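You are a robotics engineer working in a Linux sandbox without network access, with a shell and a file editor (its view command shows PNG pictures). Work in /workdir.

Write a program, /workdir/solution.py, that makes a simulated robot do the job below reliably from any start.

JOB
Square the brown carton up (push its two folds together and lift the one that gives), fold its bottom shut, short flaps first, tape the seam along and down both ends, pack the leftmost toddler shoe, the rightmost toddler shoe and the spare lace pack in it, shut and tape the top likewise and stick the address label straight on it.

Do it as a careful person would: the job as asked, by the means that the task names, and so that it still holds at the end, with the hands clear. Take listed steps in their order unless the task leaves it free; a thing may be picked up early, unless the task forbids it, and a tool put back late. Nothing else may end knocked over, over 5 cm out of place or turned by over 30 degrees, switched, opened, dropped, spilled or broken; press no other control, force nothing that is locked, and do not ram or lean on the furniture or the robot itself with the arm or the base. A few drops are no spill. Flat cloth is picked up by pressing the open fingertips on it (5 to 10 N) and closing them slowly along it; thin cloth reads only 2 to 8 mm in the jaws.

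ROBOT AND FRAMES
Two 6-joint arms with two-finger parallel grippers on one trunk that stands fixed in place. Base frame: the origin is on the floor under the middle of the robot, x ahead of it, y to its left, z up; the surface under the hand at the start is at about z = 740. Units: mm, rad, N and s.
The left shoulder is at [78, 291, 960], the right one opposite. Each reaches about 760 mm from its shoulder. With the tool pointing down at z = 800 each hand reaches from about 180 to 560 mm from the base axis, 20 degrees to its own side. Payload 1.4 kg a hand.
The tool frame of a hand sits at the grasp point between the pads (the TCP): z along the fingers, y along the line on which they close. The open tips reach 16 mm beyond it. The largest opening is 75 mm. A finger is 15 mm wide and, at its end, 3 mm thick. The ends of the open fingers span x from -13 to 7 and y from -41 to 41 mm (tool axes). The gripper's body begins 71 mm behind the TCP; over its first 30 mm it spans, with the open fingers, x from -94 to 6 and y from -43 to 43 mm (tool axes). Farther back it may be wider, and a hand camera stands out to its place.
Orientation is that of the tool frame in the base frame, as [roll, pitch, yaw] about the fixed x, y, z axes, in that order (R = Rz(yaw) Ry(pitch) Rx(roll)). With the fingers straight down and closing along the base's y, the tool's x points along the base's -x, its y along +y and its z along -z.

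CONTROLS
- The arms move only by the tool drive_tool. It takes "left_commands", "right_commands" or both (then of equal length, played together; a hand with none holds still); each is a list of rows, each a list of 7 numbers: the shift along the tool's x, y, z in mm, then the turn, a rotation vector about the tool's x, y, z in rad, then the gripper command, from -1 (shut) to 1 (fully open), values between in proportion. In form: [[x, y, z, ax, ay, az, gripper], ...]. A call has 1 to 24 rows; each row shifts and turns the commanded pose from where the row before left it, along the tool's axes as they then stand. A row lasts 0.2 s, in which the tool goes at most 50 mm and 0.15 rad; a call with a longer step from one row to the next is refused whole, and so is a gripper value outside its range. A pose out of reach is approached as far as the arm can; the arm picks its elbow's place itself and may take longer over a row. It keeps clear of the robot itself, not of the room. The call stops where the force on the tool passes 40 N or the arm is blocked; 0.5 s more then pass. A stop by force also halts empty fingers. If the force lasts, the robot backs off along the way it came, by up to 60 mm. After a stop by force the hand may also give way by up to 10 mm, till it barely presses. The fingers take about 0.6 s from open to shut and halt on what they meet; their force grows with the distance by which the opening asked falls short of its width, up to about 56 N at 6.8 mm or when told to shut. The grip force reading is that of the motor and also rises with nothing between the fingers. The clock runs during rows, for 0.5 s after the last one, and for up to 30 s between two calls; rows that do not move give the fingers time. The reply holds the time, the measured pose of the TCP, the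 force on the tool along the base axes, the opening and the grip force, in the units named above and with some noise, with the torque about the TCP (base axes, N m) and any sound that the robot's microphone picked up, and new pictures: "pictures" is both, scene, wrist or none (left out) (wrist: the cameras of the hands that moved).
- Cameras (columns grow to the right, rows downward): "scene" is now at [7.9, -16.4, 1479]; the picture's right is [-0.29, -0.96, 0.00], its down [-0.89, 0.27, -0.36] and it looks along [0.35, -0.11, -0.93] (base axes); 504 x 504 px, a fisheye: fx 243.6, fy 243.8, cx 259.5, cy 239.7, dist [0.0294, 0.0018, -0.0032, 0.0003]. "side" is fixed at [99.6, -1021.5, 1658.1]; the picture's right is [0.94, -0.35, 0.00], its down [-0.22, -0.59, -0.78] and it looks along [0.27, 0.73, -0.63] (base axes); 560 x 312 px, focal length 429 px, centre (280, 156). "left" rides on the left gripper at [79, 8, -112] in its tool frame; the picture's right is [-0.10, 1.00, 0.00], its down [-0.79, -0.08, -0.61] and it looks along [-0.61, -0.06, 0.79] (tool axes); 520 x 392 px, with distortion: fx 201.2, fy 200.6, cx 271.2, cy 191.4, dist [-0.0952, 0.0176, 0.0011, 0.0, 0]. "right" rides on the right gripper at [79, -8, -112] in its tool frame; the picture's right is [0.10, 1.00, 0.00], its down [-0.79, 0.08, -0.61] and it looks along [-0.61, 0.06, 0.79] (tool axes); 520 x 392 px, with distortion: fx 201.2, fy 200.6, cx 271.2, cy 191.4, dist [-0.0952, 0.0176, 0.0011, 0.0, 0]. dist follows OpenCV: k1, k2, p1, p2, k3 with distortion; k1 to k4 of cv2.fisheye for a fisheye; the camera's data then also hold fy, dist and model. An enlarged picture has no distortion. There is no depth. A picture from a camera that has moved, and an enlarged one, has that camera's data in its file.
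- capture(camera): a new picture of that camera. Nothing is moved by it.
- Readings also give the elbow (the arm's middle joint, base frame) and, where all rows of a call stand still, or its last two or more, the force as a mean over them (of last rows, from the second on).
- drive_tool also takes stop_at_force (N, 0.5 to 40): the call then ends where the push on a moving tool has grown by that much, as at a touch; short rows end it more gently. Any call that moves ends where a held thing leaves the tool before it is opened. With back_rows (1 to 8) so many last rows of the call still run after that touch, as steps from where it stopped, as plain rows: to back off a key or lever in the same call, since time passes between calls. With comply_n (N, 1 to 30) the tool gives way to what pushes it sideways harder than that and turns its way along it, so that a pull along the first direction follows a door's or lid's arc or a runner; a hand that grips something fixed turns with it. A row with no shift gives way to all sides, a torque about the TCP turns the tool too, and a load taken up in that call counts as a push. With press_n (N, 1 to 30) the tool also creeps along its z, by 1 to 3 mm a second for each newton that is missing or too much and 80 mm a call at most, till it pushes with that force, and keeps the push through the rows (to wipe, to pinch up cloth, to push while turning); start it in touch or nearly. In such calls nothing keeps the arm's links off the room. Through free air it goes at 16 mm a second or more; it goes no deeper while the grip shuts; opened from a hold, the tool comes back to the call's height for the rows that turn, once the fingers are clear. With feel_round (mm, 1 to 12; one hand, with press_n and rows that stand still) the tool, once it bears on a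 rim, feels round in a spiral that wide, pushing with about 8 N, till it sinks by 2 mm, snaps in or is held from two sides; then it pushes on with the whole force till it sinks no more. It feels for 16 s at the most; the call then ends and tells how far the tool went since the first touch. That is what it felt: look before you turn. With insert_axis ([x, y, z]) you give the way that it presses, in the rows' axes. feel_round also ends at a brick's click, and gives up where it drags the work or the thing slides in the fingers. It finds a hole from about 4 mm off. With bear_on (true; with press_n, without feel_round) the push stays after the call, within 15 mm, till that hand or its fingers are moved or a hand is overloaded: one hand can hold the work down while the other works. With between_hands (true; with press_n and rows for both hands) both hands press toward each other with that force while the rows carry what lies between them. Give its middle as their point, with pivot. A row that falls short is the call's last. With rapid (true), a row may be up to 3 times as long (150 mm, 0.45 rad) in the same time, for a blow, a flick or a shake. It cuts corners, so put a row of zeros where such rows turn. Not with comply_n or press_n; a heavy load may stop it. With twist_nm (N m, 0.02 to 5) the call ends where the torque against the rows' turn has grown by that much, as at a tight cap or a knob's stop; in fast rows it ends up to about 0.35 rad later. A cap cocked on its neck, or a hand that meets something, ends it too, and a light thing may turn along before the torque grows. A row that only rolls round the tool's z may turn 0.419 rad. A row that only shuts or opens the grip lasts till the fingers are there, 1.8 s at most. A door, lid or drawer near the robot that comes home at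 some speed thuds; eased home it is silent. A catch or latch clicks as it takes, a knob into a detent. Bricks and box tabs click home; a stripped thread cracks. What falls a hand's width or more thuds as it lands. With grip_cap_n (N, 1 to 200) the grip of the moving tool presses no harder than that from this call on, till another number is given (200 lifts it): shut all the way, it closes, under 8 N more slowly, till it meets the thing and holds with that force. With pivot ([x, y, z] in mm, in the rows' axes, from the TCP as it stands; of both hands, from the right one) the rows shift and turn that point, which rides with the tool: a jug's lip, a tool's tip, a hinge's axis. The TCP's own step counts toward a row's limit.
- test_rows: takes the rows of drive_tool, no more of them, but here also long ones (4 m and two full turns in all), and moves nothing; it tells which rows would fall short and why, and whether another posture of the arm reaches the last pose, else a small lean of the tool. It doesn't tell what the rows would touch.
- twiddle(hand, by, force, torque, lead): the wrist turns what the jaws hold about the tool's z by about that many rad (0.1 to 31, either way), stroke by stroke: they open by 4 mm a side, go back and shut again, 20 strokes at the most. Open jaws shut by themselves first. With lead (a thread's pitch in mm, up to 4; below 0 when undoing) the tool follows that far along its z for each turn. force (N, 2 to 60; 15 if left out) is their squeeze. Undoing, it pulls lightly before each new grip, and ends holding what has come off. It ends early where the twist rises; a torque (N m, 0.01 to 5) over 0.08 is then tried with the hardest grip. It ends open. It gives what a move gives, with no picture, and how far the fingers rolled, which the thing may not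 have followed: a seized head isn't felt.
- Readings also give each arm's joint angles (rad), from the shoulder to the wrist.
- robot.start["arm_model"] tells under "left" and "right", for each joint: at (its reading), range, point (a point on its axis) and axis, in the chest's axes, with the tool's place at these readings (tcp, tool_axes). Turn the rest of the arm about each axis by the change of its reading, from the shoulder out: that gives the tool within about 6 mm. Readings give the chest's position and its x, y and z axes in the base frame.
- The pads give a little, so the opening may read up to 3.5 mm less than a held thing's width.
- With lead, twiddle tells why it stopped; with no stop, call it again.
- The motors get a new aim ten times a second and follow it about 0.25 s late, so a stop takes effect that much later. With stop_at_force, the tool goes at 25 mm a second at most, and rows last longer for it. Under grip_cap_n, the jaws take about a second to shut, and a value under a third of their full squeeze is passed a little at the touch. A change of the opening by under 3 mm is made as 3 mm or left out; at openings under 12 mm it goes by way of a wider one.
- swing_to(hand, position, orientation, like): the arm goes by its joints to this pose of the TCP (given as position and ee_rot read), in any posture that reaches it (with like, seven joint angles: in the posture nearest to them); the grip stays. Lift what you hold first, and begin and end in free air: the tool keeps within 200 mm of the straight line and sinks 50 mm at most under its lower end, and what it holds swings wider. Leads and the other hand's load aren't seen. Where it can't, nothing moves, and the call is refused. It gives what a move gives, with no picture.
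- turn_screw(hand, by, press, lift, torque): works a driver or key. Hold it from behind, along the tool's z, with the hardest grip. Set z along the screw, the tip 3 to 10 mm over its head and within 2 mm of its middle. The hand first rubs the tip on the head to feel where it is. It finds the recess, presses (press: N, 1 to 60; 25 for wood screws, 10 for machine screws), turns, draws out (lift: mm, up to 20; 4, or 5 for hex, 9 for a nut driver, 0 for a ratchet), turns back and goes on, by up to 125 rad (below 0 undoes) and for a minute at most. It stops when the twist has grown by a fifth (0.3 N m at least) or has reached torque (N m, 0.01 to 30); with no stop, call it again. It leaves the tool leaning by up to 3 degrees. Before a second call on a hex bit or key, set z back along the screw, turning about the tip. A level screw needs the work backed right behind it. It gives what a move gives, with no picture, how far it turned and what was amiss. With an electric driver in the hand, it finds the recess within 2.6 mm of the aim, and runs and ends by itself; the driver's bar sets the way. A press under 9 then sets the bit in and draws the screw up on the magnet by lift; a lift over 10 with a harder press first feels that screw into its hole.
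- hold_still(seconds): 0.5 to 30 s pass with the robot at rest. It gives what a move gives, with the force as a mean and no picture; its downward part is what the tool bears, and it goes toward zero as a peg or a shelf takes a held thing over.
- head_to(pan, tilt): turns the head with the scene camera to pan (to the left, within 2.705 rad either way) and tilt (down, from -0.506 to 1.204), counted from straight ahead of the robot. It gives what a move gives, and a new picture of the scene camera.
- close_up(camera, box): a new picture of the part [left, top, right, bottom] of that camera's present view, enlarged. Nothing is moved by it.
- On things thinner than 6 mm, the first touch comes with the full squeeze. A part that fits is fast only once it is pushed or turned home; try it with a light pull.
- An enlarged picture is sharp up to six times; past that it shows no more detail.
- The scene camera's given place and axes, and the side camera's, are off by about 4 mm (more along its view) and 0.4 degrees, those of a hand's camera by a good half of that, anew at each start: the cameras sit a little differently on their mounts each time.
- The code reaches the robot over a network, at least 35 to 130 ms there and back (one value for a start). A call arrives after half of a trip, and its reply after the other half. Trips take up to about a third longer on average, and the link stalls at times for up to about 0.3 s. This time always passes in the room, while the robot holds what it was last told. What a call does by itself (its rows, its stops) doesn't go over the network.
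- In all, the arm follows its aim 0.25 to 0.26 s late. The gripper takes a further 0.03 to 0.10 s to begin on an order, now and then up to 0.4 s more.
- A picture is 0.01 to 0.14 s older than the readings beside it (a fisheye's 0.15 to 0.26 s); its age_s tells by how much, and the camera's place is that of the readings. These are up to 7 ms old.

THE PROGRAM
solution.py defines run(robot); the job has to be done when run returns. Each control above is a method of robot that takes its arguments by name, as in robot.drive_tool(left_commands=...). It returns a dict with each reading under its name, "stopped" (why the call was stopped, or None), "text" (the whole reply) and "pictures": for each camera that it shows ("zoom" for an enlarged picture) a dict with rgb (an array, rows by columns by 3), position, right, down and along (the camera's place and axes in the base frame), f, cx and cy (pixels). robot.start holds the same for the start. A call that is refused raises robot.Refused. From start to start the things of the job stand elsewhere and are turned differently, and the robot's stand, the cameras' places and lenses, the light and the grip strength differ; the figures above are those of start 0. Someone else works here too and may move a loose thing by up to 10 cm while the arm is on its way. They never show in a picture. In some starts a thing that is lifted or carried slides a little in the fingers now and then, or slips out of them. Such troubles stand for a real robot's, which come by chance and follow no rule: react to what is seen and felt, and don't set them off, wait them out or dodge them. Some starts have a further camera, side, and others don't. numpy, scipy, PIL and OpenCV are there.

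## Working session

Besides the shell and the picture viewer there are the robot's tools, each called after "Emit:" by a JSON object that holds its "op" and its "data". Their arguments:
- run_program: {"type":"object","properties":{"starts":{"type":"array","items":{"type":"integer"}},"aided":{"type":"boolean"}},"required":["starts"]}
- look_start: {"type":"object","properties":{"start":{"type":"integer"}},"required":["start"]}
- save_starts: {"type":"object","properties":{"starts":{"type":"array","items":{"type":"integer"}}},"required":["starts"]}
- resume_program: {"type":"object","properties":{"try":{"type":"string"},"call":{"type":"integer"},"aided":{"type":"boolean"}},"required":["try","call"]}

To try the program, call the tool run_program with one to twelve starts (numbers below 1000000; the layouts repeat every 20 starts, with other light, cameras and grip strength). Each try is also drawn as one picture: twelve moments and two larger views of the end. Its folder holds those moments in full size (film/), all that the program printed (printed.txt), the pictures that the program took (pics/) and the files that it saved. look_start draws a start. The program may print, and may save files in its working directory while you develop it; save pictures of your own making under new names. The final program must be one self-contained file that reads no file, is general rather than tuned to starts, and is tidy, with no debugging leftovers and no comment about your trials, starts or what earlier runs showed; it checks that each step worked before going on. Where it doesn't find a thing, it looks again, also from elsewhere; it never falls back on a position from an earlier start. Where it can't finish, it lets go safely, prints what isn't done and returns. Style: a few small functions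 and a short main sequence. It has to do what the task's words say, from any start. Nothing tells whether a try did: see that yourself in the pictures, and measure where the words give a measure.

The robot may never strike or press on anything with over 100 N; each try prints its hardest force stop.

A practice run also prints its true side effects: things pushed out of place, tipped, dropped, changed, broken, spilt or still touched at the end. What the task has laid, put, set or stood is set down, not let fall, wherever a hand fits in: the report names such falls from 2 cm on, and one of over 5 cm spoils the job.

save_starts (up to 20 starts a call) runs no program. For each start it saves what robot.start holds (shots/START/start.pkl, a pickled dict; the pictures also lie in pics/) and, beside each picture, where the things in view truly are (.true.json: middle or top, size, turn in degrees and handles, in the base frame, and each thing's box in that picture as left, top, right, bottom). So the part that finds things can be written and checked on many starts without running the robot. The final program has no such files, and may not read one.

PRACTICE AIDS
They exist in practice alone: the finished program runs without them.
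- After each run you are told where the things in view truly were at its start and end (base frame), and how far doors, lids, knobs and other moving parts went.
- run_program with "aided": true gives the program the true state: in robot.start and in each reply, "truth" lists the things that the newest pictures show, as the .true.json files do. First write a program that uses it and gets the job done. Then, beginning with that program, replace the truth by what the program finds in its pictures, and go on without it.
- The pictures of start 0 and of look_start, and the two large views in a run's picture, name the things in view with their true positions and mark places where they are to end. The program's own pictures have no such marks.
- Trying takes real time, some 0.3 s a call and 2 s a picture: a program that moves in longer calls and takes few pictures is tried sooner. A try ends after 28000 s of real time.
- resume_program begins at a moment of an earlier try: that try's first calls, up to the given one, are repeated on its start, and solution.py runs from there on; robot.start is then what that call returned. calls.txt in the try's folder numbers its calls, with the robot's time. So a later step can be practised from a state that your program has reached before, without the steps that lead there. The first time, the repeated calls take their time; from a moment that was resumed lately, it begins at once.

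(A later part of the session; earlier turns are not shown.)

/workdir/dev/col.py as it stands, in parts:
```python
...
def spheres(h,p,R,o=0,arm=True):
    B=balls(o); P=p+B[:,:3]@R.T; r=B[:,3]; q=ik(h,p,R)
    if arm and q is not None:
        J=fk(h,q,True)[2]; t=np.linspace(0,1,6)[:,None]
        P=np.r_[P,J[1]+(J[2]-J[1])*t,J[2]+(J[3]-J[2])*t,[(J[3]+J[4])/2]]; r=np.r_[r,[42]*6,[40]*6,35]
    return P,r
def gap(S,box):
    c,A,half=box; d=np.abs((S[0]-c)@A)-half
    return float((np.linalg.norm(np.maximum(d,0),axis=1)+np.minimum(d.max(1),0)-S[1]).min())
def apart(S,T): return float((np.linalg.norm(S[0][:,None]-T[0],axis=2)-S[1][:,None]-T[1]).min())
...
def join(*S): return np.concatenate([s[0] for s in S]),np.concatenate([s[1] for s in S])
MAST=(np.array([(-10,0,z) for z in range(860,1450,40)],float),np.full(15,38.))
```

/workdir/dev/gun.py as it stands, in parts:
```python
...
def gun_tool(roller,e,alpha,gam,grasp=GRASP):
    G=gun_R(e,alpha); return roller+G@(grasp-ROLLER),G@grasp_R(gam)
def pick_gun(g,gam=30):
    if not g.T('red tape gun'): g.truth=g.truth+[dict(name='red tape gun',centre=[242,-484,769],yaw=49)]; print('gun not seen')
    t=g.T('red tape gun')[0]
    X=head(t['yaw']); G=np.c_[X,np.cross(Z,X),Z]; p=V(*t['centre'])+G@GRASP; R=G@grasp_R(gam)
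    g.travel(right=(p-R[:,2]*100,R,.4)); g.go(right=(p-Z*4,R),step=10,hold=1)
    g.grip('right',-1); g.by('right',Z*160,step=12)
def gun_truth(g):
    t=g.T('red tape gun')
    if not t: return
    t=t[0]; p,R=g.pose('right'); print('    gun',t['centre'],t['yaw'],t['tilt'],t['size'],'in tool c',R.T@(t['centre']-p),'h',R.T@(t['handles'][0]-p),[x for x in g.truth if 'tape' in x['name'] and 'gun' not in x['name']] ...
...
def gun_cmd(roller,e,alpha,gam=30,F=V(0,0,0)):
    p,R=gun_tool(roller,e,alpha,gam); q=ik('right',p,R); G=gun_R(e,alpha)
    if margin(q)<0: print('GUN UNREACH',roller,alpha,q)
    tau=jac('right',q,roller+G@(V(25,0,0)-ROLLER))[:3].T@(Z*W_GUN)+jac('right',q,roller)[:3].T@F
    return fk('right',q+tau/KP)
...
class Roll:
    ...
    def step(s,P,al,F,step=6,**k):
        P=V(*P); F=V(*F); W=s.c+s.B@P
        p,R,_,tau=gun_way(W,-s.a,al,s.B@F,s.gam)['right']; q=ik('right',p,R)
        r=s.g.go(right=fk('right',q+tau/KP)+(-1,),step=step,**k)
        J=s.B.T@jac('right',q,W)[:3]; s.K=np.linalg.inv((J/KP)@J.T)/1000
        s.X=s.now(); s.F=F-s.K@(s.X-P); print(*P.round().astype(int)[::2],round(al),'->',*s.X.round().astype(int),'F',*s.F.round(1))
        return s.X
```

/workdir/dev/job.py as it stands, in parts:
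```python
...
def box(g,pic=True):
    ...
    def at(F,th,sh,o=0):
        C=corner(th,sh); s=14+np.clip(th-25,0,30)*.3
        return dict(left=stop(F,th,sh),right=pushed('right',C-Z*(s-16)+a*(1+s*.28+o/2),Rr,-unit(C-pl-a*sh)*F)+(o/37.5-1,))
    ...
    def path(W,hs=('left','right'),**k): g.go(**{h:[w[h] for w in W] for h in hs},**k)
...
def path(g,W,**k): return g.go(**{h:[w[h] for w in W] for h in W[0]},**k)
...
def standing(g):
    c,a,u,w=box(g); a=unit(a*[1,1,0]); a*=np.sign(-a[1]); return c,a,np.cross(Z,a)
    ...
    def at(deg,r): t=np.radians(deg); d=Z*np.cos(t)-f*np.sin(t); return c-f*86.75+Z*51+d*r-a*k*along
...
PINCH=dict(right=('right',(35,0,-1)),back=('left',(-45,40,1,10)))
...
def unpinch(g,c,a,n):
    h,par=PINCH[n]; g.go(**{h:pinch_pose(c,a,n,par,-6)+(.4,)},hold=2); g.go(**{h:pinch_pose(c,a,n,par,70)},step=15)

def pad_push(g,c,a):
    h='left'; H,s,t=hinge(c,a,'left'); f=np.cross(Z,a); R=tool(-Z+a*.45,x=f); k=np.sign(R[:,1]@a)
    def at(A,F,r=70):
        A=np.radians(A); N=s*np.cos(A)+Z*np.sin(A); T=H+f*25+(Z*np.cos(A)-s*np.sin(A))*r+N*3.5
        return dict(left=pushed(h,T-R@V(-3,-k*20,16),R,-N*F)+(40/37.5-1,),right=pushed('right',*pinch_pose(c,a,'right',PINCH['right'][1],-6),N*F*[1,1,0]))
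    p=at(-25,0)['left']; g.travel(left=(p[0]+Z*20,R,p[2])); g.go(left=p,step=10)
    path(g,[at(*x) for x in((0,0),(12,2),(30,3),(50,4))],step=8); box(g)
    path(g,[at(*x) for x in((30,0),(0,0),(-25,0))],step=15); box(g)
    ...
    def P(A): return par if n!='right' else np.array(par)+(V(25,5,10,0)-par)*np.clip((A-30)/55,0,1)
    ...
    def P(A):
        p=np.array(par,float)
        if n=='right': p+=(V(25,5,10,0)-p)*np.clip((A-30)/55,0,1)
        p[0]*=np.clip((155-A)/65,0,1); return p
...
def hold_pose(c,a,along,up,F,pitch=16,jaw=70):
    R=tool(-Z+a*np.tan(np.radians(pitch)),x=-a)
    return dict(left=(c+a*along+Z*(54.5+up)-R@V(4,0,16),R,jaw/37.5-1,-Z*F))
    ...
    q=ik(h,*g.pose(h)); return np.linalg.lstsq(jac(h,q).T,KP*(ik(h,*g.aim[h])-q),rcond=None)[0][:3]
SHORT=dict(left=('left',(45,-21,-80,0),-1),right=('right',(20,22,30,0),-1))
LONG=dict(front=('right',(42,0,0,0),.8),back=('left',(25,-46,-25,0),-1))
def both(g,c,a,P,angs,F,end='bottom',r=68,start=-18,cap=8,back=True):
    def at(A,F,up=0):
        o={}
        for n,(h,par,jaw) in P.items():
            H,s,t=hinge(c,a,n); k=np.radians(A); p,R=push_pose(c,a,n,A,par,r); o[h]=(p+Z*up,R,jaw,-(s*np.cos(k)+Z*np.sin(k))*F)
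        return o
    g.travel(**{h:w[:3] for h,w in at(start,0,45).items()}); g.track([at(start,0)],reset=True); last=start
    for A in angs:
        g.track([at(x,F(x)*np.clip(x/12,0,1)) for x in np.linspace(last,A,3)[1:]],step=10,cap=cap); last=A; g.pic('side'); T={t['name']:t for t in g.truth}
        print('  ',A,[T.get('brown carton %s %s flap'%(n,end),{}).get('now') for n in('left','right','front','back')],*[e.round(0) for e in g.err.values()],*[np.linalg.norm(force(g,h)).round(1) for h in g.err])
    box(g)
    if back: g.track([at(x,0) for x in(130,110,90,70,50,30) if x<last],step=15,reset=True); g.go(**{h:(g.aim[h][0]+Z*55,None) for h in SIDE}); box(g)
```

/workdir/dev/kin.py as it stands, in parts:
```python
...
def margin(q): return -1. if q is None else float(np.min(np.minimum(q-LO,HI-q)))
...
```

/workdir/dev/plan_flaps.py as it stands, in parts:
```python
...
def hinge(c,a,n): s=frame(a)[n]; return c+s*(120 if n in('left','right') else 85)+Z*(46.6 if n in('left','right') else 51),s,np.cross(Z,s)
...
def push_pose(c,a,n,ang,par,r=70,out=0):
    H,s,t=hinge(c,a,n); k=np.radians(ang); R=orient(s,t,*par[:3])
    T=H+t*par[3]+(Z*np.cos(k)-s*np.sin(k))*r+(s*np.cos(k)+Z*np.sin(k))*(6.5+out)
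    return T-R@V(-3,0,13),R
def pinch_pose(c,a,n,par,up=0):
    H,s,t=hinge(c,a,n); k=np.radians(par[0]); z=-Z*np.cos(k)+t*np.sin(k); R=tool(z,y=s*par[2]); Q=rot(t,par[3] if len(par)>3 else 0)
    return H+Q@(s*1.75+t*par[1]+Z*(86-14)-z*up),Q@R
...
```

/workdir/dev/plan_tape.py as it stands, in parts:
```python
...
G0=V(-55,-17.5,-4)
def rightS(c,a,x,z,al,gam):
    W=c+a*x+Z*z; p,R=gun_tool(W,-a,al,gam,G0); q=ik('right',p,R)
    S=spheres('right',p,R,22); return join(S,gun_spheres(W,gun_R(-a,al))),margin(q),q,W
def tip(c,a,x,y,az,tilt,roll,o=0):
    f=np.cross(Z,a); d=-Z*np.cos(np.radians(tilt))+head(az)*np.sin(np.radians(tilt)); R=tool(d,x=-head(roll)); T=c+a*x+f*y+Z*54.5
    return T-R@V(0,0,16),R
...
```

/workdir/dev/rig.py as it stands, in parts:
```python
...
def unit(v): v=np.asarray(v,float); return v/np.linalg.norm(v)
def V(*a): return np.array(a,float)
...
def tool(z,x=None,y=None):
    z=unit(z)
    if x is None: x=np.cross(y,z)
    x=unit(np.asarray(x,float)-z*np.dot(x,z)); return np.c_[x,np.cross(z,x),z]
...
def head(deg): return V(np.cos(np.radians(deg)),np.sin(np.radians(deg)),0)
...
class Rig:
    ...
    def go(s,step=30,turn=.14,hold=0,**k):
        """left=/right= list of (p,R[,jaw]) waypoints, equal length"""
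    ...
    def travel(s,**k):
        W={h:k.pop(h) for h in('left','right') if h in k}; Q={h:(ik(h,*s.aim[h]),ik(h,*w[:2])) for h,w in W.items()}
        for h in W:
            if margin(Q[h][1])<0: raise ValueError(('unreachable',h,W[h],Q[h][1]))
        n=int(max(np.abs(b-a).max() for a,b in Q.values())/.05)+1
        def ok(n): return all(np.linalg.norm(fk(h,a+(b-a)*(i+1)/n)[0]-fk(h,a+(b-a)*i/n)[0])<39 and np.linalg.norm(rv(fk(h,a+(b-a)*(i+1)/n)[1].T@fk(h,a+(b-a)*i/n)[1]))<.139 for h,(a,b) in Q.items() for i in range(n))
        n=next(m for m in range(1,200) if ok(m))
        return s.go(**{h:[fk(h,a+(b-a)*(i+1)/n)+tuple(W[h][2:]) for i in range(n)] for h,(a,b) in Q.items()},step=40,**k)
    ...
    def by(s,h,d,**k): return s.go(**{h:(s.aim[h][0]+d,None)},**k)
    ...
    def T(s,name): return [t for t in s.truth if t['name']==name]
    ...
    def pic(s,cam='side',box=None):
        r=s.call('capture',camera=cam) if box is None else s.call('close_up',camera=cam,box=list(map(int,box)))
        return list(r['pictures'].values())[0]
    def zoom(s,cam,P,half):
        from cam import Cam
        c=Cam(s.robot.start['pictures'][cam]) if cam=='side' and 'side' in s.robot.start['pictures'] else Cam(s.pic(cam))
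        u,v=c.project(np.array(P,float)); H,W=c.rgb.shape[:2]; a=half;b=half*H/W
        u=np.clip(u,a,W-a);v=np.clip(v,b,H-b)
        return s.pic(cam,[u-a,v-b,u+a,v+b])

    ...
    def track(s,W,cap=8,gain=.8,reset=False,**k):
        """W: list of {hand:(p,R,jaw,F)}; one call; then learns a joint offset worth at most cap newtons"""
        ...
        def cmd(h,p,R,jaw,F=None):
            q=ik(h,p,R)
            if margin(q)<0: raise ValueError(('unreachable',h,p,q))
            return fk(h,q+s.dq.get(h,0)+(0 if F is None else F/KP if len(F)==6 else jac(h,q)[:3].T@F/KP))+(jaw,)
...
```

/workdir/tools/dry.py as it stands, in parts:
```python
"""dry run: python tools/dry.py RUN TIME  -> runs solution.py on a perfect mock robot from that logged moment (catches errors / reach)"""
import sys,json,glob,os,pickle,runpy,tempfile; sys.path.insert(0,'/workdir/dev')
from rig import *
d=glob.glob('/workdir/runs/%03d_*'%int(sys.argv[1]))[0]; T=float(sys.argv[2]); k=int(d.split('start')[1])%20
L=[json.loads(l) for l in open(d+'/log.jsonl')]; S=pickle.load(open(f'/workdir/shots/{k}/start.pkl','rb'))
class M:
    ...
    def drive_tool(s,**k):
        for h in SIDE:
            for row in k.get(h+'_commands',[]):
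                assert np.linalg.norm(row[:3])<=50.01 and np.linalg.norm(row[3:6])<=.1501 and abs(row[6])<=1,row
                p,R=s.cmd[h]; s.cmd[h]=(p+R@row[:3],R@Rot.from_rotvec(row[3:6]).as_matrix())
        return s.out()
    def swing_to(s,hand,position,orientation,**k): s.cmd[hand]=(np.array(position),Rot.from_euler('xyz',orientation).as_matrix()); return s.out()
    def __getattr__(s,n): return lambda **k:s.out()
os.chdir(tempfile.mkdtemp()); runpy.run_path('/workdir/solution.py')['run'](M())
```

```bash
cd /workdir && python - <<'E'
s=open('dev/job.py').read()
s=s.replace("H,s,t=hinge(c,a,n); k=np.radians(A); p,R=push_pose(c,a,n,A,par,r); o[h]=(p+Z*up","H,s,t=hinge(c,a,n); k=np.radians(A); p,R=push_pose(c,a,n,A,(min(par[0],172-A),*par[1:]),r); o[h]=(p+Z*up")
s=s.replace("SHORT=dict(left=('left',(45,-21,-80,0),-1),right=('right',(20,22,30,0),-1))","SHORT=dict(left=('left',(40,-8,0,0),-1),right=('right',(24,15,20,0),-1))")
s=s.replace("    g.travel(**{h:w[:3] for h,w in at(start,0,45).items()}); g.track([at(start,0)],reset=True); last=start","    g.travel(**{h:w[:3] for h,w in at(start,0,35).items()}); g.track([at(start,0)],reset=True); last=start")
s+='''
def side_hold(c,a,up,F,x=-95,y=62):
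    f=np.cross(Z,a); d=-Z-unit(f*.87-a*.5); R=tool(d,x=-a*.6-f*.8)
    return dict(left=(c+a*x+f*y+Z*(56+up)-R@V(0,0,15),R,-1,-Z*F))
def seam_down(g,c,a):
    g.travel(left=hold_pose(c,a,-60,75,0,25)['left'][:3]); g.track([hold_pose(c,a,-60,50,0,20)],reset=True)
    for up,F in((30,8),(12,14),(0,18),(0,20)): g.track([hold_pose(c,a,-60,up,F)],step=6,cap=5)
def tape(g,c,a):
    r=Roll(g,c,a); al=92; zoom=lambda cam='side',h=45:g.zoom(cam,c+r.B@r.X,h)
    r.step((160,0,0),al,(0,0,0)); r.step((148,0,0),al,r.F*[0,1,1]+[-1.5,0,0]); r.step((r.X[0],0,0),al,r.F*[0,1,1]+[-3,0,0]); r.step((r.X[0],0,0),al,r.F*[0,1,1]+[-5.5,0,0]); wall=r.X[0]
    for z in (14,28,40,48,54,59,63,66,69,72,75,78,81):
        r.step((wall,0,z),al,r.F*[0,1,1]+[-5.5 if r.X[0]>wall-2.5 and z<60 else -2.8,0,0])
        if r.X[0]<wall-17: break
    else: return
    r.step((wall-21,0,r.X[2]),al,r.F*[0,1,0]+[0,0,-1.5]); r.step((wall-21,0,r.X[2]-4),al,r.F*[1,1,0]+[0,0,-7])
    zoom(); x=r.X[0]; gone=False
    while x>-135:
        x-=20 if x>-80 else 7; al=np.interp(x,[-100,-20,60,120],[40,65,88,92])
        r.step((x,0,r.X[2]),al,r.F*[1,1,0]+[0,0,-7])
        if x>0 and r.X[2]<45: return
        if x<65 and not gone:
            gone=True; g.go(left=hold_pose(c,a,-60,35,0)['left'][:3],step=10); g.travel(left=side_hold(c,a,30,0)['left'][:3]); g.track([side_hold(c,a,3,0)],reset=True)
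            g.track([side_hold(c,a,0,14)],step=6,cap=3); print(g.err); box(g)
        if r.X[0]<-118 and r.X[2]<55: break
    zoom()
    for z in (42,34,24,12,0):
        r.step((r.X[0],0,z),38,r.F*[0,1,1]*(z<40)+[5.5,0,0])
    zoom(); box(g)
    for al in(46,54,62):
        r.step((r.X[0],0,0),al,r.F*[0,1,1]+[4,0,0])
        if 'snap' in g.r['text']: break
    r.step((r.X[0]-20,0,0),al,(0,0,0)); r.step((-165,0,90),al,(0,0,0),step=15)
'''
open('dev/job.py','w').write(s)
s=open('tools/dry.py').read()
s=s.replace("s.cmd[h]=(p+R@row[:3],R@Rot.from_rotvec(row[3:6]).as_matrix())\n","s.cmd[h]=(p+R@row[:3],R@Rot.from_rotvec(row[3:6]).as_matrix())\n        S={h:col.spheres(h,*s.cmd[h]) for h in SIDE}; d=[col.apart(*S.values()),col.apart(S['right'],col.MAST),col.apart(S['left'],col.MAST),min(col.gap(x,col.PLATE) for x in S.values())]\n        if min(d)<15: print('NEAR arms,mastR,mastL,plate',np.round(d))\n").replace("from rig import *","from rig import *\nimport col")
open('tools/dry.py','w').write(s)
E
cat > solution.py <<'E'
import sys; sys.path.insert(0,'/workdir/dev')
from job import *
def run(robot):
    g=Rig(robot); GRASP[:]=(-50,-17.5,0); c,a,f=standing(g)
    both(g,c,a,SHORT,(0,15,35,60,85,110,130,145,158,166),lambda A:2+A/40); c,a,f=standing(g)
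    both(g,c,a,LONG,(0,15,25,40,60,80,90),lambda A:6.5); c,a,f=standing(g)
    g.go(right=(g.aim['right'][0]-f*90+a*60+Z*20,None))
    seam_down(g,c,a); c,a,f=standing(g)
    g.travel(right=(V(260,-420,1000),tool(-Z,x=-head(-20)),1)); g.pic('right'); g.pic('side'); pick_gun(g); GRASP[:]=(-58,-17.5,-10)
    g.travel(right=gun_cmd(c+a*200+Z*40,-a,92)); g.pic('side'); gun_truth(g)
    tape(g,c,a); g.zoom('scene',c+Z*45,60); g.zoom('side',c+Z*45,70)
E
python tools/dry.py 39 101.6 2>&1 | grep -v 'box\|^   [0-9]\|->' | tail -20; cat runs/035_start3/solution.py
```

```text
Traceback (most recent call last):
  File "/workdir/tools/dry.py", line 31, in <module>
    os.chdir(tempfile.mkdtemp()); runpy.run_path('/workdir/solution.py')['run'](M())
                                  ~~~~~~~~~~~~~~~~~~~~~~~~~~~~~~~~~~~~~~~~~~~~~^^^^^
  File "/workdir/solution.py", line 5, in run
    both(g,c,a,SHORT,(0,15,35,60,85,110,130,145,158,166),lambda A:2+A/40); c,a,f=standing(g)
    ~~~~^^^^^^^^^^^^^^^^^^^^^^^^^^^^^^^^^^^^^^^^^^^^^^^^^^^^^^^^^^^^^^^^^
  File "/workdir/dev/job.py", line 167, in both
    g.travel(**{h:w[:3] for h,w in at(start,0,35).items()}); g.track([at(start,0)],reset=True); last=start
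    ~~~~~~~~^^^^^^^^^^^^^^^^^^^^^^^^^^^^^^^^^^^^^^^^^^^^^^^
  File "/workdir/dev/rig.py", line 87, in travel
    if margin(Q[h][1])<0: raise ValueError(('unreachable',h,W[h],Q[h][1]))
                          ^^^^^^^^^^^^^^^^^^^^^^^^^^^^^^^^^^^^^^^^^^^^^^^^
ValueError: ('unreachable', 'right', (array([ 425.22, -303.4 , 1030.46]), array([[ 0.19, -0.98,  0.03],
       [-0.87, -0.16,  0.46],
       [-0.45, -0.11, -0.89]]), -1), array([-0.12,  0.36,  1.19,  1.62,  1.09, -1.88]))
import sys; sys.path.insert(0,'/workdir/dev')
from job import *
def run(robot):
    g=Rig(robot)
    c=V(358.5,-109,876); a=head(-61); e=-a; B=np.c_[a,np.cross(Z,a),Z]
    g.travel(right=(V(250,-380,1000),tool(-Z+V(.3,0,0),x=V(-1,0,0)),1)); g.pic('side')
    pick_gun(g)
    al=100
    g.travel(right=gun_cmd(c+a*190+Z*30,e,al)); g.dq={}
    def to(x,z,al,F=V(0,0,0),pic=0,cap=4):
        g.track([gun_way(c+a*x+Z*z,e,al,F)],step=5,cap=cap); print(x,z,al,((roller_now(g)-c)@B).round(0),(g.r['right_ft_force']@B).round(0))
        if pic: g.zoom('side',c+a*110+Z*45,45); gun_truth(g)
    to(160,10,al); to(150,10,al); to(145,10,al,pic=1); to(135,10,al,e*4,cap=2); to(135,10,al,e*7,1,cap=2)
    to(135,30,al,e*7,cap=2); to(135,54,al,e*7,1,cap=2); to(131,63,al,e*4-Z*4,cap=2); to(120,67,90,-Z*7,1,cap=3); to(90,67,85,-Z*9,cap=3); to(55,67,85,-Z*9,1,cap=3); box(g)
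    g.pic('right')
```

```bash
cd /workdir && python - <<'E'
s=open('dev/job.py').read()
s=s.replace("push_pose(c,a,n,A,(min(par[0],172-A),*par[1:]),r)","push_pose(c,a,n,A,(min(par[0],172-A),par[1]+(np.interp(A,[0,80],[12,0]) if n=='right' else 0),*par[2:]),r)")
open('dev/job.py','w').write(s)
E
python tools/dry.py 39 101.6 2>&1 | grep -v 'box\|^   [0-9]\|->' | tail -20
```

```text
NEAR arms,mastR,mastL,plate [ 15. 226. 168.  58.]
NEAR arms,mastR,mastL,plate [  4. 226. 166.  58.]
Traceback (most recent call last):
  File "/workdir/tools/dry.py", line 31, in <module>
    os.chdir(tempfile.mkdtemp()); runpy.run_path('/workdir/solution.py')['run'](M())
                                  ~~~~~~~~~~~~~~~~~~~~~~~~~~~~~~~~~~~~~~~~~~~~~^^^^^
  File "/workdir/solution.py", line 8, in run
    seam_down(g,c,a); c,a,f=standing(g)
    ~~~~~~~~~^^^^^^^
  File "/workdir/dev/job.py", line 179, in seam_down
    for up,F in((30,8),(12,14),(0,18),(0,20)): g.track([hold_pose(c,a,-60,up,F)],step=6,cap=5)
                                               ~~~~~~~^^^^^^^^^^^^^^^^^^^^^^^^^^^^^^^^^^^^^^^^
  File "/workdir/dev/rig.py", line 118, in track
    r=s.go(**{h:[cmd(h,*w[h]) for w in W] for h in W[0]},**k)
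                 ~~~^^^^^^^^^
  File "/workdir/dev/rig.py", line 116, in cmd
    if margin(q)<0: raise ValueError(('unreachable',h,p,q))
                    ^^^^^^^^^^^^^^^^^^^^^^^^^^^^^^^^^^^^^^^
ValueError: ('unreachable', 'left', array([ 328.32, -110.89,  976.98]), None)
```

```bash
cd /workdir && python - <<'E'
s=open('dev/job.py').read()
s=s.replace("hold_pose(c,a,-60,75,0,25)","hold_pose(c,a,-65,75,0,38)").replace("hold_pose(c,a,-60,50,0,20)","hold_pose(c,a,-65,50,0,34)").replace("hold_pose(c,a,-60,up,F)","hold_pose(c,a,-65,up,F,28)").replace("hold_pose(c,a,-60,35,0)","hold_pose(c,a,-65,35,0,32)")
open('dev/job.py','w').write(s)
E
python tools/dry.py 39 101.6 2>&1 | grep -v 'box\|^   [0-9]\|->' | tail -20
```

```text
NEAR arms,mastR,mastL,plate [  4. 226. 166.  58.]
gun not seen
NEAR arms,mastR,mastL,plate [-15. 147. 147.  58.]
NEAR arms,mastR,mastL,plate [-26. 147. 149.  58.]
Traceback (most recent call last):
  File "/workdir/tools/dry.py", line 31, in <module>
    os.chdir(tempfile.mkdtemp()); runpy.run_path('/workdir/solution.py')['run'](M())
                                  ~~~~~~~~~~~~~~~~~~~~~~~~~~~~~~~~~~~~~~~~~~~~~^^^^^
  File "/workdir/solution.py", line 11, in run
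    tape(g,c,a); g.zoom('scene',c+Z*45,60); g.zoom('side',c+Z*45,70)
    ~~~~^^^^^^^
  File "/workdir/dev/job.py", line 194, in tape
    gone=True; g.go(left=hold_pose(c,a,-65,35,0,32)['left'][:3],step=10); g.travel(left=side_hold(c,a,30,0)['left'][:3]); g.track([side_hold(c,a,3,0)],reset=True)
                                                                          ~~~~~~~~^^^^^^^^^^^^^^^^^^^^^^^^^^^^^^^^^^^^^^
  File "/workdir/dev/rig.py", line 87, in travel
    if margin(Q[h][1])<0: raise ValueError(('unreachable',h,W[h],Q[h][1]))
                          ^^^^^^^^^^^^^^^^^^^^^^^^^^^^^^^^^^^^^^^^^^^^^^^^
ValueError: ('unreachable', 'left', (array([372.87, -42.61, 972.61]), array([[-0.92,  0.12, -0.38],
       [ 0.34,  0.73, -0.6 ],
       [ 0.21, -0.68, -0.71]]), -1), array([0.56, 1.02, 0.57, 1.57, 0.79, 0.28]))
```

```bash
cd /workdir/dev && cat > /tmp/s.py <<'E'
from plan_tape import *
from job import hold_pose
CS=[(V(x,y,z),head(p)) for x,y,p in((355,-170,-60),(372,-115,-60),(345,-185,-57)) for z in(876,794)]
print('straddle')
for al,pitch in((-65,28),(-85,28),(-95,22),(-85,35)):
  o=[]
  for c,a in CS[:4]:
    w=hold_pose(c,a,al,0,0,pitch)['left']; S=spheres('left',*w[:2],70); w2=hold_pose(c,a,al,50,0,pitch+5)['left']
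    o.append('m%.2f/%.2f '%(margin(ik('left',*w[:2])),margin(ik('left',*w2[:2])))+str([round(apart(S,rightS(c,a,x,67,A,30)[0])) for x,A in((100,92),(70,92),(50,92))]))
  print(al,pitch,*o)
Ws=[[rightS(c,a,*w,30) for w in((65,67,90),(0,67,70),(-60,67,52),(-135,60,38),(-135,0,38),(-160,0,60))] for c,a in CS]
print([[round(apart(w[0],MAST)) for w in W] for W in Ws],[round(min(w[1] for w in W),2) for W in Ws])
res=[]
for x,y in((-95,62),(-60,62)):
 for az,tilt,roll in itertools.product(range(-135,-60,10),(30,38,46,54),(-70,-40,-10)):
  m=9;d=99
  for (c,a),W in zip(CS,Ws):
    p,R=tip(c,a,x,y,az,tilt,roll); m=min(m,margin(ik('left',p,R)),margin(ik('left',p+Z*30,R)))
    if m<.1: break
    S=spheres('left',p,R); d=min(d,*[apart(S,w[0]) for w in W])
  else: res.append((round(d),round(m,2),x,az,tilt,roll))
print(*sorted(res)[::-1][:8],sep='\n')
E
python /tmp/s.py 2>&1 || PYTHONPATH=. python /tmp/s.py
```

```text
Traceback (most recent call last):
  File "/tmp/s.py", line 1, in <module>
    from plan_tape import *
ModuleNotFoundError: No module named 'plan_tape'
straddle
-65 28 m0.71/0.68 [125, 97, 79] m1.01/0.99 [125, 97, 79] m0.78/0.73 [125, 97, 79] m1.08/1.04 [125, 97, 79]
-85 28 m0.76/0.71 [145, 116, 97] m1.05/1.03 [145, 116, 97] m0.81/0.75 [145, 116, 97] m1.11/1.07 [145, 116, 97]
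-95 22 m0.59/0.54 [144, 116, 97] m0.89/0.86 [144, 116, 97] m0.65/0.59 [144, 116, 97] m0.96/0.91 [144, 116, 97]
-85 35 m0.97/0.93 [156, 128, 109] m1.24/1.23 [156, 128, 109] m1.00/0.95 [156, 128, 109] m1.08/1.07 [156, 128, 109]
[[217, 192, 75, 1, 1, 35], [216, 192, 75, 3, 2, 35], [228, 174, 74, 13, 12, 42], [228, 174, 74, 14, 14, 43], [214, 200, 67, -15, -16, 23], [211, 200, 67, -13, -16, 23]] [0.3, 0.3, 0.31, 0.31, 0.3, 0.3]
(10, 0.88, -95, -85, 46, -40)
(9, 0.68, -95, -95, 54, -70)
(8, 0.77, -95, -85, 54, -40)
(7, 0.66, -95, -95, 54, -10)
(6, 0.67, -95, -95, 54, -40)
(5, 0.89, -95, -85, 46, -70)
(4, 0.55, -95, -105, 54, -10)
(3, 0.8, -95, -85, 54, -70)
```

```bash
cd /workdir && cat > solution.py <<'E'
import sys; sys.path.insert(0,'/workdir/dev')
from job import *
from plan_tape import rightS,G0
def run(robot):
    g=Rig(robot)
    g.travel(left=(V(300,330,1000),tool(-Z+V(.4,0,0),x=V(-1,0,0))))
    for gam,psi,c in((30,-60,V(355,-170,876)),(30,-45,V(355,-170,876)),(15,-60,V(355,-170,876)),(15,-45,V(355,-170,876)),(30,-60,V(355,-170,794)),(30,-75,V(355,-170,876))):
        a=head(psi); f=np.cross(Z,a); g.travel(right=gun_tool(c+f*50-a*135+Z*150*(c[2]<800)+Z*90*(c[2]>800),-a,40,gam,G0))
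        p,R=g.aim['right']; P=[gun_tool(c+f*d-a*135,-a,40,gam,G0)[0] for d in range(50,-71,-6)]
        rows=[[*map(float,R.T@(b-a_)),0,0,0,1] for a_,b in zip([p]+P,P)]
        t=robot.test_rows(right_commands=rows)['text']
        print(gam,psi,c[2],[round(apart(spheres('right',x,R),MAST)) for x in P[::2]],t[:260].replace('\n',' '))
    g.zoom('side',V(50,0,1100),110)
E
python tools/dry.py 39 0 2>&1 | tail -3 | cut -c1-200
```

```text
ValueError: ('unreachable', 'right', (array([ 338.77,   99.23, 1116.88]), array([[-0.31, -0.17,  0.94],
       [-0.77,  0.62, -0.15],
       [-0.56, -0.77, -0.32]])), None)
```

Emit:
{"op": "run_program", "data": {"starts": [3], "aided": true}}

```text
start 3: the program crashed; ended at 10 s after 11 calls; force stops 0; side effects: none; picture: runs/040_start3/film.png
truly, at the start (base frame, mm): brown carton middle [405.0, -44.0, 742.0], turned -102.0 degrees; toddler shoe middle [570.0, 231.0, 771.0], turned -128.0 degrees; brown carton inside top [362.0, -34.0, 828.0], turned -102.0 degrees; toddler shoe middle [501.0, 129.0, 771.0], turned -113.0 degrees; spare lace pack middle [434.0, 261.0, 754.0], turned -31.0 degrees; address label middle [673.0, 30.0, 815.0], turned -102.0 degrees; brown carton front bottom flap middle [313.0, -24.0, 742.0], turned to 0.0 degrees (shut 90.0, open 0.0); brown carton left bottom flap middle [325.0, 10.0, 749.0], turned to 0.0 degrees (shut 90.0, open 0.0); brown carton back bottom flap middle [278.0, -190.0, 752.0], turned to 0.0 degrees (shut 90.0, open 0.0); brown carton right bottom flap middle [274.0, -225.0, 745.0], turned to -0.0 degrees (shut 90.0, open 0.0); brown carton left wall middle [413.0, -9.0, 749.0], turned to 2.0 degrees (shut 90.0, open 0.0); brown carton back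 wall middle [370.0, -210.0, 752.0], turned to 178.0 degrees (shut 90.0, open 0.0); brown carton right wall middle [362.0, -244.0, 745.0], turned to 2.0 degrees (shut 90.0, open 0.0); brown carton left top flap middle [500.0, -28.0, 749.0], turned to 0.0 degrees (shut 90.0, open 0.0); brown carton front top flap middle [497.0, -63.0, 742.0], turned to 0.0 degrees (shut 90.0, open 0.0); brown carton back top flap middle [461.0, -229.0, 752.0], turned to 0.0 degrees (shut 90.0, open 0.0)
truly, at the end (base frame, mm): brown carton middle [405.0, -44.0, 742.0], turned -102.0 degrees; toddler shoe middle [570.0, 231.0, 771.0], turned -128.0 degrees; brown carton inside top [362.0, -34.0, 828.0], turned -102.0 degrees; toddler shoe middle [501.0, 129.0, 771.0], turned -113.0 degrees; spare lace pack middle [434.0, 261.0, 754.0], turned -31.0 degrees; address label middle [673.0, 30.0, 815.0], turned -102.0 degrees; brown carton left bottom flap middle [325.0, 10.0, 749.0], turned to 0.0 degrees (shut 90.0, open 0.0); brown carton front bottom flap middle [313.0, -24.0, 742.0], turned to 0.0 degrees (shut 90.0, open 0.0); brown carton left wall middle [413.0, -9.0, 749.0], turned to 2.0 degrees (shut 90.0, open 0.0); brown carton left top flap middle [500.0, -28.0, 749.0], turned to 0.0 degrees (shut 90.0, open 0.0); brown carton back bottom flap middle [278.0, -190.0, 752.0], turned to 0.0 degrees (shut 90.0, open 0.0); brown carton front top flap middle [497.0, -63.0, 742.0], turned to 0.0 degrees (shut 90.0, open 0.0)
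truly, parts that move: brown carton front bottom flap turns from 90 (shut) to 0 (open) degrees: 0 at the start, 0 to 0 on the way, 0 at the end; brown carton left bottom flap turns from 90 (shut) to 0 (open) degrees: 0 at the start, 0 to 0 on the way, 0 at the end; brown carton back bottom flap turns from 90 (shut) to 0 (open) degrees: 0 at the start, 0 to 0 on the way, 0 at the end; brown carton right bottom flap turns from 90 (shut) to 0 (open) degrees: -0 at the start, -0 to -0 on the way, -0 at the end; brown carton left wall turns from 90 (shut) to 0 (open) degrees: 2 at the start, 2 to 2 on the way, 2 at the end; brown carton back wall turns from 90 (shut) to 0 (open) degrees: 178 at the start, 178 to 178 on the way, 178 at the end; brown carton right wall turns from 90 (shut) to 0 (open) degrees: 2 at the start, 2 to 2 on the way, 2 at the end; brown carton left top flap turns from 90 (shut) to 0 (open) degrees: 0 at the start, 0 to 0 on the way, 0 at the end
30 -60 876.0 [35, 29, 21, 13, 5, -4, -12, -20, -29, -38, -48] right hand would fall short: row 21 (row 21: the arm would meet the robot's body; short by 3.0 mm and 0.0 rad; no clear posture reaches the last pose from here; it does with the tool turned by [-0.035, 0.262, -0.035] rad about the base axes)
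30 -45 876.0 [-8, -15, -25, -36, -45, -52, -54, -50, -42, -32, -29] right hand would fall short: row 11, 12, 13, 14, 15, 16, 17, 18, 19, 20, 21 (row 11: the arm would meet the robot's body; short by 7.0 mm and 0.0 rad; no clear posture reaches the last pose from here; it does with the tool turned by [-0.052, 0.436, 0.297] rad 
15 -60 876.0 [31, 23, 15, 8, 2, -7, -16, -26, -34, -42, -52] right hand would fall short: row 19, 20, 21 (row 19: the arm would meet the robot's body; short by 7.0 mm and 0.0 rad; no clear posture reaches the last pose from here; it does with the tool turned by [-0.035, 0.209, 0.157] rad about the base axes)
15 -45 876.0 [-9, -16, -21, -24, -24, -21, -17, -11, -13, -22, -29] right hand would fall short: row 11, 12, 13, 14, 15, 16, 17, 18, 19, 20, 21 (row 11: the arm would meet the robot's body; short by 6.0 mm and 0.0 rad; no clear posture reaches the last pose from here; it does with the tool turned by [-0.087, 0.192, 0.157] rad 
30 -60 794.0 [35, 29, 22, 14, 6, -2, -10, -18, -26, -35, -44] right hand would fall short: row 21 (row 21: the arm would meet the robot's body; short by 3.0 mm and 0.0 rad; no clear posture reaches the last pose from here; it does with the tool turned by [-0.087, 0.14, -0.192] rad about the base axes)
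Traceback (most recent call last):
  File "solution.py", line 8, in run
    a=head(psi); f=np.cross(Z,a); g.travel(right=gun_tool(c+f*50-a*135+Z*150*(c[2]<800)+Z*90*(c[2]>800),-a,40,gam,G0))
                                  ~~~~~~~~^^^^^^^^^^^^^^^^^^^^^^^^^^^^^^^^^^^^^^^^^^^^^^^^^^^^^^^^^^^^^^^^^^^^^^^^^^^^
  File "/workdir/dev/rig.py", line 87, in travel
    if margin(Q[h][1])<0: raise ValueError(('unreachable',h,W[h],Q[h][1]))
                          ^^^^^^^^^^^^^^^^^^^^^^^^^^^^^^^^^^^^^^^^^^^^^^^^
ValueError: ('unreachable', 'right', (array([ 338.77,   99.23, 1116.88]), array([[-0.31, -0.17,  0.94],
       [-0.77,  0.62, -0.15],
       [-0.56, -0.77, -0.32]])), None)
```

```bash
cd /workdir/dev && sed -i 's/MAST=(np.array(\[(-10,0,z) for z in range(860,1450,40)\],float),np.full(15,38.))/MAST=(np.array([(-35,0,z) for z in range(860,1450,40)],float),np.full(15,20.))/' col.py && cat > /tmp/s.py <<'E'
from plan_tape import *
for cx,cy in((355,-170),(372,-115),(365,-190)):
 for psi in(-60,-55,-50):
  CS=[(V(cx,cy,z),head(psi)) for z in(876,794)]
  Ws=[[rightS(c,a,*w,30) for w in((0,67,70),(-60,67,52),(-135,60,40),(-135,0,40),(-150,0,60))] for c,a in CS]
  res=[]
  for x,y in((-95,62),(-40,62)):
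   for az,tilt,roll in itertools.product(range(-135,-60,15),(30,38,46,54),(-40,)):
    m=9;d=99
    for (c,a),W in zip(CS,Ws):
      p,R=tip(c,a,x,y,az,tilt,roll); m=min(m,margin(ik('left',p,R)),margin(ik('left',p+Z*30,R)))
      if m<.1: break
      S=spheres('left',p,R); d=min(d,*[apart(S,w[0]) for w in W])
    else: res.append((round(d),round(m,2),x,az,tilt,roll))
  b=max(res); c,a=CS[0]; S=spheres('left',*tip(c,a,b[2],62,*b[3:])); T=min((w[0] for w in Ws[0]),key=lambda t:apart(S,t))
  D=np.linalg.norm(S[0][:,None]-T[0],axis=2)-S[1][:,None]-T[1]; i,j=np.unravel_index(D.argmin(),D.shape)
  print(cx,cy,psi,'mast',round(min(apart(w[0],MAST) for w in Ws[0])),b,'pair',i,j,S[0][i].round(),T[0][j].round(),len(S[0]))
E
PYTHONPATH=. python /tmp/s.py
```

```text
355 -170 -60 mast 46 (37, 0.65, -95, -105, 54, -40) pair 46 52 [ 248.  185. 1164.] [ 188.  119. 1145.] 52
355 -170 -55 mast 32 (45, 0.65, -95, -105, 54, -40) pair 3 65 [351. -49. 939.] [290. -51. 936.] 52
355 -170 -50 mast 14 (45, 0.66, -95, -105, 54, -40) pair 1 65 [344. -57. 935.] [ 328. -114.  943.] 52
372 -115 -60 mast 57 (12, 0.71, -95, -90, 54, -40) pair 47 52 [ 255.  210. 1170.] [ 205.  174. 1145.] 52
372 -115 -55 mast 45 (31, 0.72, -95, -90, 54, -40) pair 36 61 [297. 124. 979.] [254.  54. 980.] 52
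372 -115 -50 mast 30 (45, 0.61, -95, -105, 54, -40) pair 1 65 [361.  -2. 935.] [345. -59. 943.] 52
365 -190 -60 mast 56 (41, 0.66, -95, -105, 54, -40) pair 46 52 [ 258.  171. 1155.] [ 198.   99. 1145.] 52
365 -190 -55 mast 38 (45, 0.66, -95, -105, 54, -40) pair 3 65 [361. -69. 939.] [300. -71. 936.] 52
365 -190 -50 mast 23 (45, 0.67, -95, -105, 54, -40) pair 1 65 [354. -77. 935.] [ 338. -134.  943.] 52
```

```bash
cd /workdir && python - <<'E'
s=open('dev/job.py').read()
s=s.replace("d=-Z-unit(f*.87-a*.5); R=tool(d,x=-a*.6-f*.8)","d=-Z+1.15*unit(a-f); R=tool(d,x=-a*.96-f*.28)")
s=s.replace("[-100,-20,60,120],[40,65,88,92]","[-100,-20,60,120],[42,65,88,92]").replace("r.step((r.X[0],0,z),38,","r.step((r.X[0],0,z),40,").replace("for al in(46,54,62)","for al in(48,56,64)")
open('dev/job.py','w').write(s)
E
cat > solution.py <<'E'
import sys; sys.path.insert(0,'/workdir/dev')
from job import *
def run(robot):
    g=Rig(robot); GRASP[:]=(-50,-17.5,0)
    c=V(355,-160,876); a=head(-54); w=pinch_pose(c,a,'right',PINCH['right'][1],-6)
    g.go(right=w,step=8,turn=.05,hold=2); c1,a1,f=standing(g)
    g.go(right=pinch_pose(2*c-c1,unit(2*a-a1),'right',PINCH['right'][1],-6),step=5,turn=.03,hold=2); c,a,f=standing(g)
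    pad_push(g,c,a); g.by('left',Z*40); unpinch(g,c,a,'right'); c,a,f=standing(g)
    both(g,c,a,SHORT,(0,15,35,60,85,110,130,145,158,166),lambda A:2+A/40); c,a,f=standing(g)
    both(g,c,a,LONG,(0,15,25,40,60,80,90),lambda A:6.5); c,a,f=standing(g)
    g.go(right=(g.aim['right'][0]-f*90+a*60+Z*20,None))
    seam_down(g,c,a); c,a,f=standing(g)
    g.travel(right=(V(250,-380,1000),tool(-Z+V(.3,0,0),x=V(-1,0,0)),1)); g.pic('right'); g.pic('side'); pick_gun(g); GRASP[:]=(-58,-17.5,-10)
    g.travel(right=gun_cmd(c+a*190+Z*30,-a,92)); g.pic('side'); gun_truth(g)
    tape(g,c,a); g.zoom('scene',c+Z*45,60); g.zoom('side',c+Z*45,70)
E
python tools/dry.py 27 81.1 2>&1 | grep -v 'box\|^   [0-9]\|->' | tail -12
```

```text
NEAR arms,mastR,mastL,plate [ 15. 250. 218.  58.]
NEAR arms,mastR,mastL,plate [  4. 250. 216.  58.]
gun not seen
NEAR arms,mastR,mastL,plate [ -7. 197. 200.  58.]
NEAR arms,mastR,mastL,plate [-27. 197. 204.  58.]
{'left': array([  3.17,  23.29, -60.5 ])}
NEAR arms,mastR,mastL,plate [ 11.  96. 248.  58.]
NEAR arms,mastR,mastL,plate [ 10.  92. 248.  58.]
NEAR arms,mastR,mastL,plate [  4.  88. 248.  58.]
NEAR arms,mastR,mastL,plate [ 13.  87. 248.  58.]
```

Emit:
{"op": "resume_program", "data": {"try": "027_start3", "call": 56, "aided": true}}

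```text
start 3: the program crashed; ended at 101 s after 19 calls; force stops 0; side effects: none; picture: runs/041_start3/film.png
truly, at the start (base frame, mm): brown carton middle [405.0, -44.0, 742.0], turned -102.0 degrees; toddler shoe middle [570.0, 231.0, 771.0], turned -128.0 degrees; brown carton inside top [362.0, -34.0, 828.0], turned -102.0 degrees; toddler shoe middle [501.0, 129.0, 771.0], turned -113.0 degrees; spare lace pack middle [434.0, 261.0, 754.0], turned -31.0 degrees; address label middle [673.0, 30.0, 815.0], turned -102.0 degrees; brown carton front bottom flap middle [313.0, -24.0, 742.0], turned to 0.0 degrees (shut 90.0, open 0.0); brown carton left bottom flap middle [325.0, 10.0, 749.0], turned to 0.0 degrees (shut 90.0, open 0.0); brown carton back bottom flap middle [278.0, -190.0, 752.0], turned to 0.0 degrees (shut 90.0, open 0.0); brown carton right bottom flap middle [274.0, -225.0, 745.0], turned to -0.0 degrees (shut 90.0, open 0.0); brown carton left wall middle [413.0, -9.0, 749.0], turned to 2.0 degrees (shut 90.0, open 0.0); brown carton back wall middle [370.0, -210.0, 752.0], turned to 178.0 degrees (shut 90.0, open 0.0); brown carton right wall middle [362.0, -244.0, 745.0], turned to 2.0 degrees (shut 90.0, open 0.0); brown carton left top flap middle [500.0, -28.0, 749.0], turned to 0.0 degrees (shut 90.0, open 0.0); brown carton front top flap middle [497.0, -63.0, 742.0], turned to 0.0 degrees (shut 90.0, open 0.0); brown carton back top flap middle [461.0, -229.0, 752.0], turned to 0.0 degrees (shut 90.0, open 0.0)
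truly, at the end (base frame, mm): brown carton middle [282.0, -211.0, 876.0], turned -54.0 degrees; toddler shoe middle [570.0, 231.0, 771.0], turned -128.0 degrees; brown carton inside top [352.0, -160.0, 921.0], turned -54.0 degrees; toddler shoe middle [502.0, 130.0, 771.0], turned -114.0 degrees; spare lace pack middle [434.0, 261.0, 754.0], turned -31.0 degrees; address label middle [673.0, 30.0, 815.0], turned -102.0 degrees; brown carton right bottom flap middle [427.0, -263.0, 966.0], turned to 0.3 degrees (shut 90.0, open 0.0); brown carton left bottom flap middle [292.0, -79.0, 964.0], turned to 20.4 degrees (shut 90.0, open 0.0); brown carton front bottom flap middle [282.0, -212.0, 970.0], turned to -0.6 degrees (shut 90.0, open 0.0); brown carton right wall middle [427.0, -263.0, 876.0], turned to 86.3 degrees (shut 90.0, open 0.0); brown carton back bottom flap middle [428.0, -118.0, 970.0], turned to -0.0 degrees (shut 90.0, open 0.0); brown carton left wall middle [283.0, -66.0, 876.0], turned to 86.3 degrees (shut 90.0, open 0.0); brown carton back wall middle [428.0, -118.0, 876.0], turned to 93.7 degrees (shut 90.0, open 0.0); brown carton right top flap middle [427.0, -263.0, 787.0], turned to -0.0 degrees (shut 90.0, open 0.0); brown carton left top flap middle [284.0, -67.0, 787.0], turned to 1.2 degrees (shut 90.0, open 0.0); brown carton front top flap middle [282.0, -211.0, 783.0], turned to 0.7 degrees (shut 90.0, open 0.0)
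truly, parts that move: brown carton front bottom flap turns from 90 (shut) to 0 (open) degrees: 0 at the start, -0.6 to 0.2 on the way, -0.6 at the end; brown carton left bottom flap turns from 90 (shut) to 0 (open) degrees: 0 at the start, 0 to 45 on the way, 20.4 at the end; brown carton back bottom flap turns from 90 (shut) to 0 (open) degrees: 0 at the start, 0 to 0 on the way, -0 at the end; brown carton right bottom flap turns from 90 (shut) to 0 (open) degrees: -0 at the start, -0 to 0.7 on the way, 0.3 at the end; brown carton left wall turns from 90 (shut) to 0 (open) degrees: 2 at the start, 2 to 92.4 on the way, 86.3 at the end; brown carton back wall turns from 90 (shut) to 0 (open) degrees: 178 at the start, 87.6 to 178 on the way, 93.7 at the end; brown carton right wall turns from 90 (shut) to 0 (open) degrees: 2 at the start, 2 to 92.4 on the way, 86.3 at the end; brown carton left top flap turns from 90 (shut) to 0 (open) degrees: 0 at the start, 0 to 1.2 on the way, 1.2 at the end
    box [ 368.5 -150.5  876. ] a [ 0.51 -0.86  0.  ] w [0.86 0.51 0.  ] bbf=-0 btf=-0 bw=88 fbf=0 ftf=0 lbf=-0 lw=92 rbf=0 rtf=-0 rw=92
    box [ 356.5 -160.5  877. ] a [ 0.58 -0.82  0.  ] w [ 0.82  0.58 -0.01] bbf=-0 btf=-0 bw=88 fbf=0 ftf=1 lbf=-0 lw=92 rbf=1 rtf=-0 rw=92
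    box [ 357.  -163.5  877. ] a [ 0.59 -0.81  0.  ] w [ 0.81  0.59 -0.01] bbf=-0 btf=0 bw=94 fbf=-1 lbf=45 ltf=1 lw=86 rbf=0 rtf=-0 rw=86
    box [ 357. -163.  877.] a [ 0.59 -0.81  0.  ] w [ 0.81  0.59 -0.01] bbf=-0 btf=0 bw=94 fbf=-1 lbf=20 ltf=1 lw=86 rbf=0 rtf=-0 rw=86
    box [ 355.  -164.5  876. ] a [ 0.59 -0.81  0.  ] w [0.81 0.59 0.  ] bbf=-0 bw=94 fbf=-1 ftf=1 lbf=20 ltf=1 lw=86 rbf=0 rtf=-0 rw=86
Traceback (most recent call last):
  File "solution.py", line 9, in run
    both(g,c,a,SHORT,(0,15,35,60,85,110,130,145,158,166),lambda A:2+A/40); c,a,f=standing(g)
    ~~~~^^^^^^^^^^^^^^^^^^^^^^^^^^^^^^^^^^^^^^^^^^^^^^^^^^^^^^^^^^^^^^^^^
  File "/workdir/dev/job.py", line 167, in both
    g.travel(**{h:w[:3] for h,w in at(start,0,35).items()}); g.track([at(start,0)],reset=True); last=start
    ~~~~~~~~^^^^^^^^^^^^^^^^^^^^^^^^^^^^^^^^^^^^^^^^^^^^^^^
  File "/workdir/dev/rig.py", line 87, in travel
    if margin(Q[h][1])<0: raise ValueError(('unreachable',h,W[h],Q[h][1]))
                          ^^^^^^^^^^^^^^^^^^^^^^^^^^^^^^^^^^^^^^^^^^^^^^^^
ValueError: ('unreachable', 'right', (array([ 441.45, -292.82, 1029.64]), array([[ 0.4 , -0.91,  0.12],
       [-0.79, -0.27,  0.55],
       [-0.46, -0.31, -0.83]]), -1), array([-0.14,  0.29,  1.33,  1.47,  0.98, -2.07]))
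```

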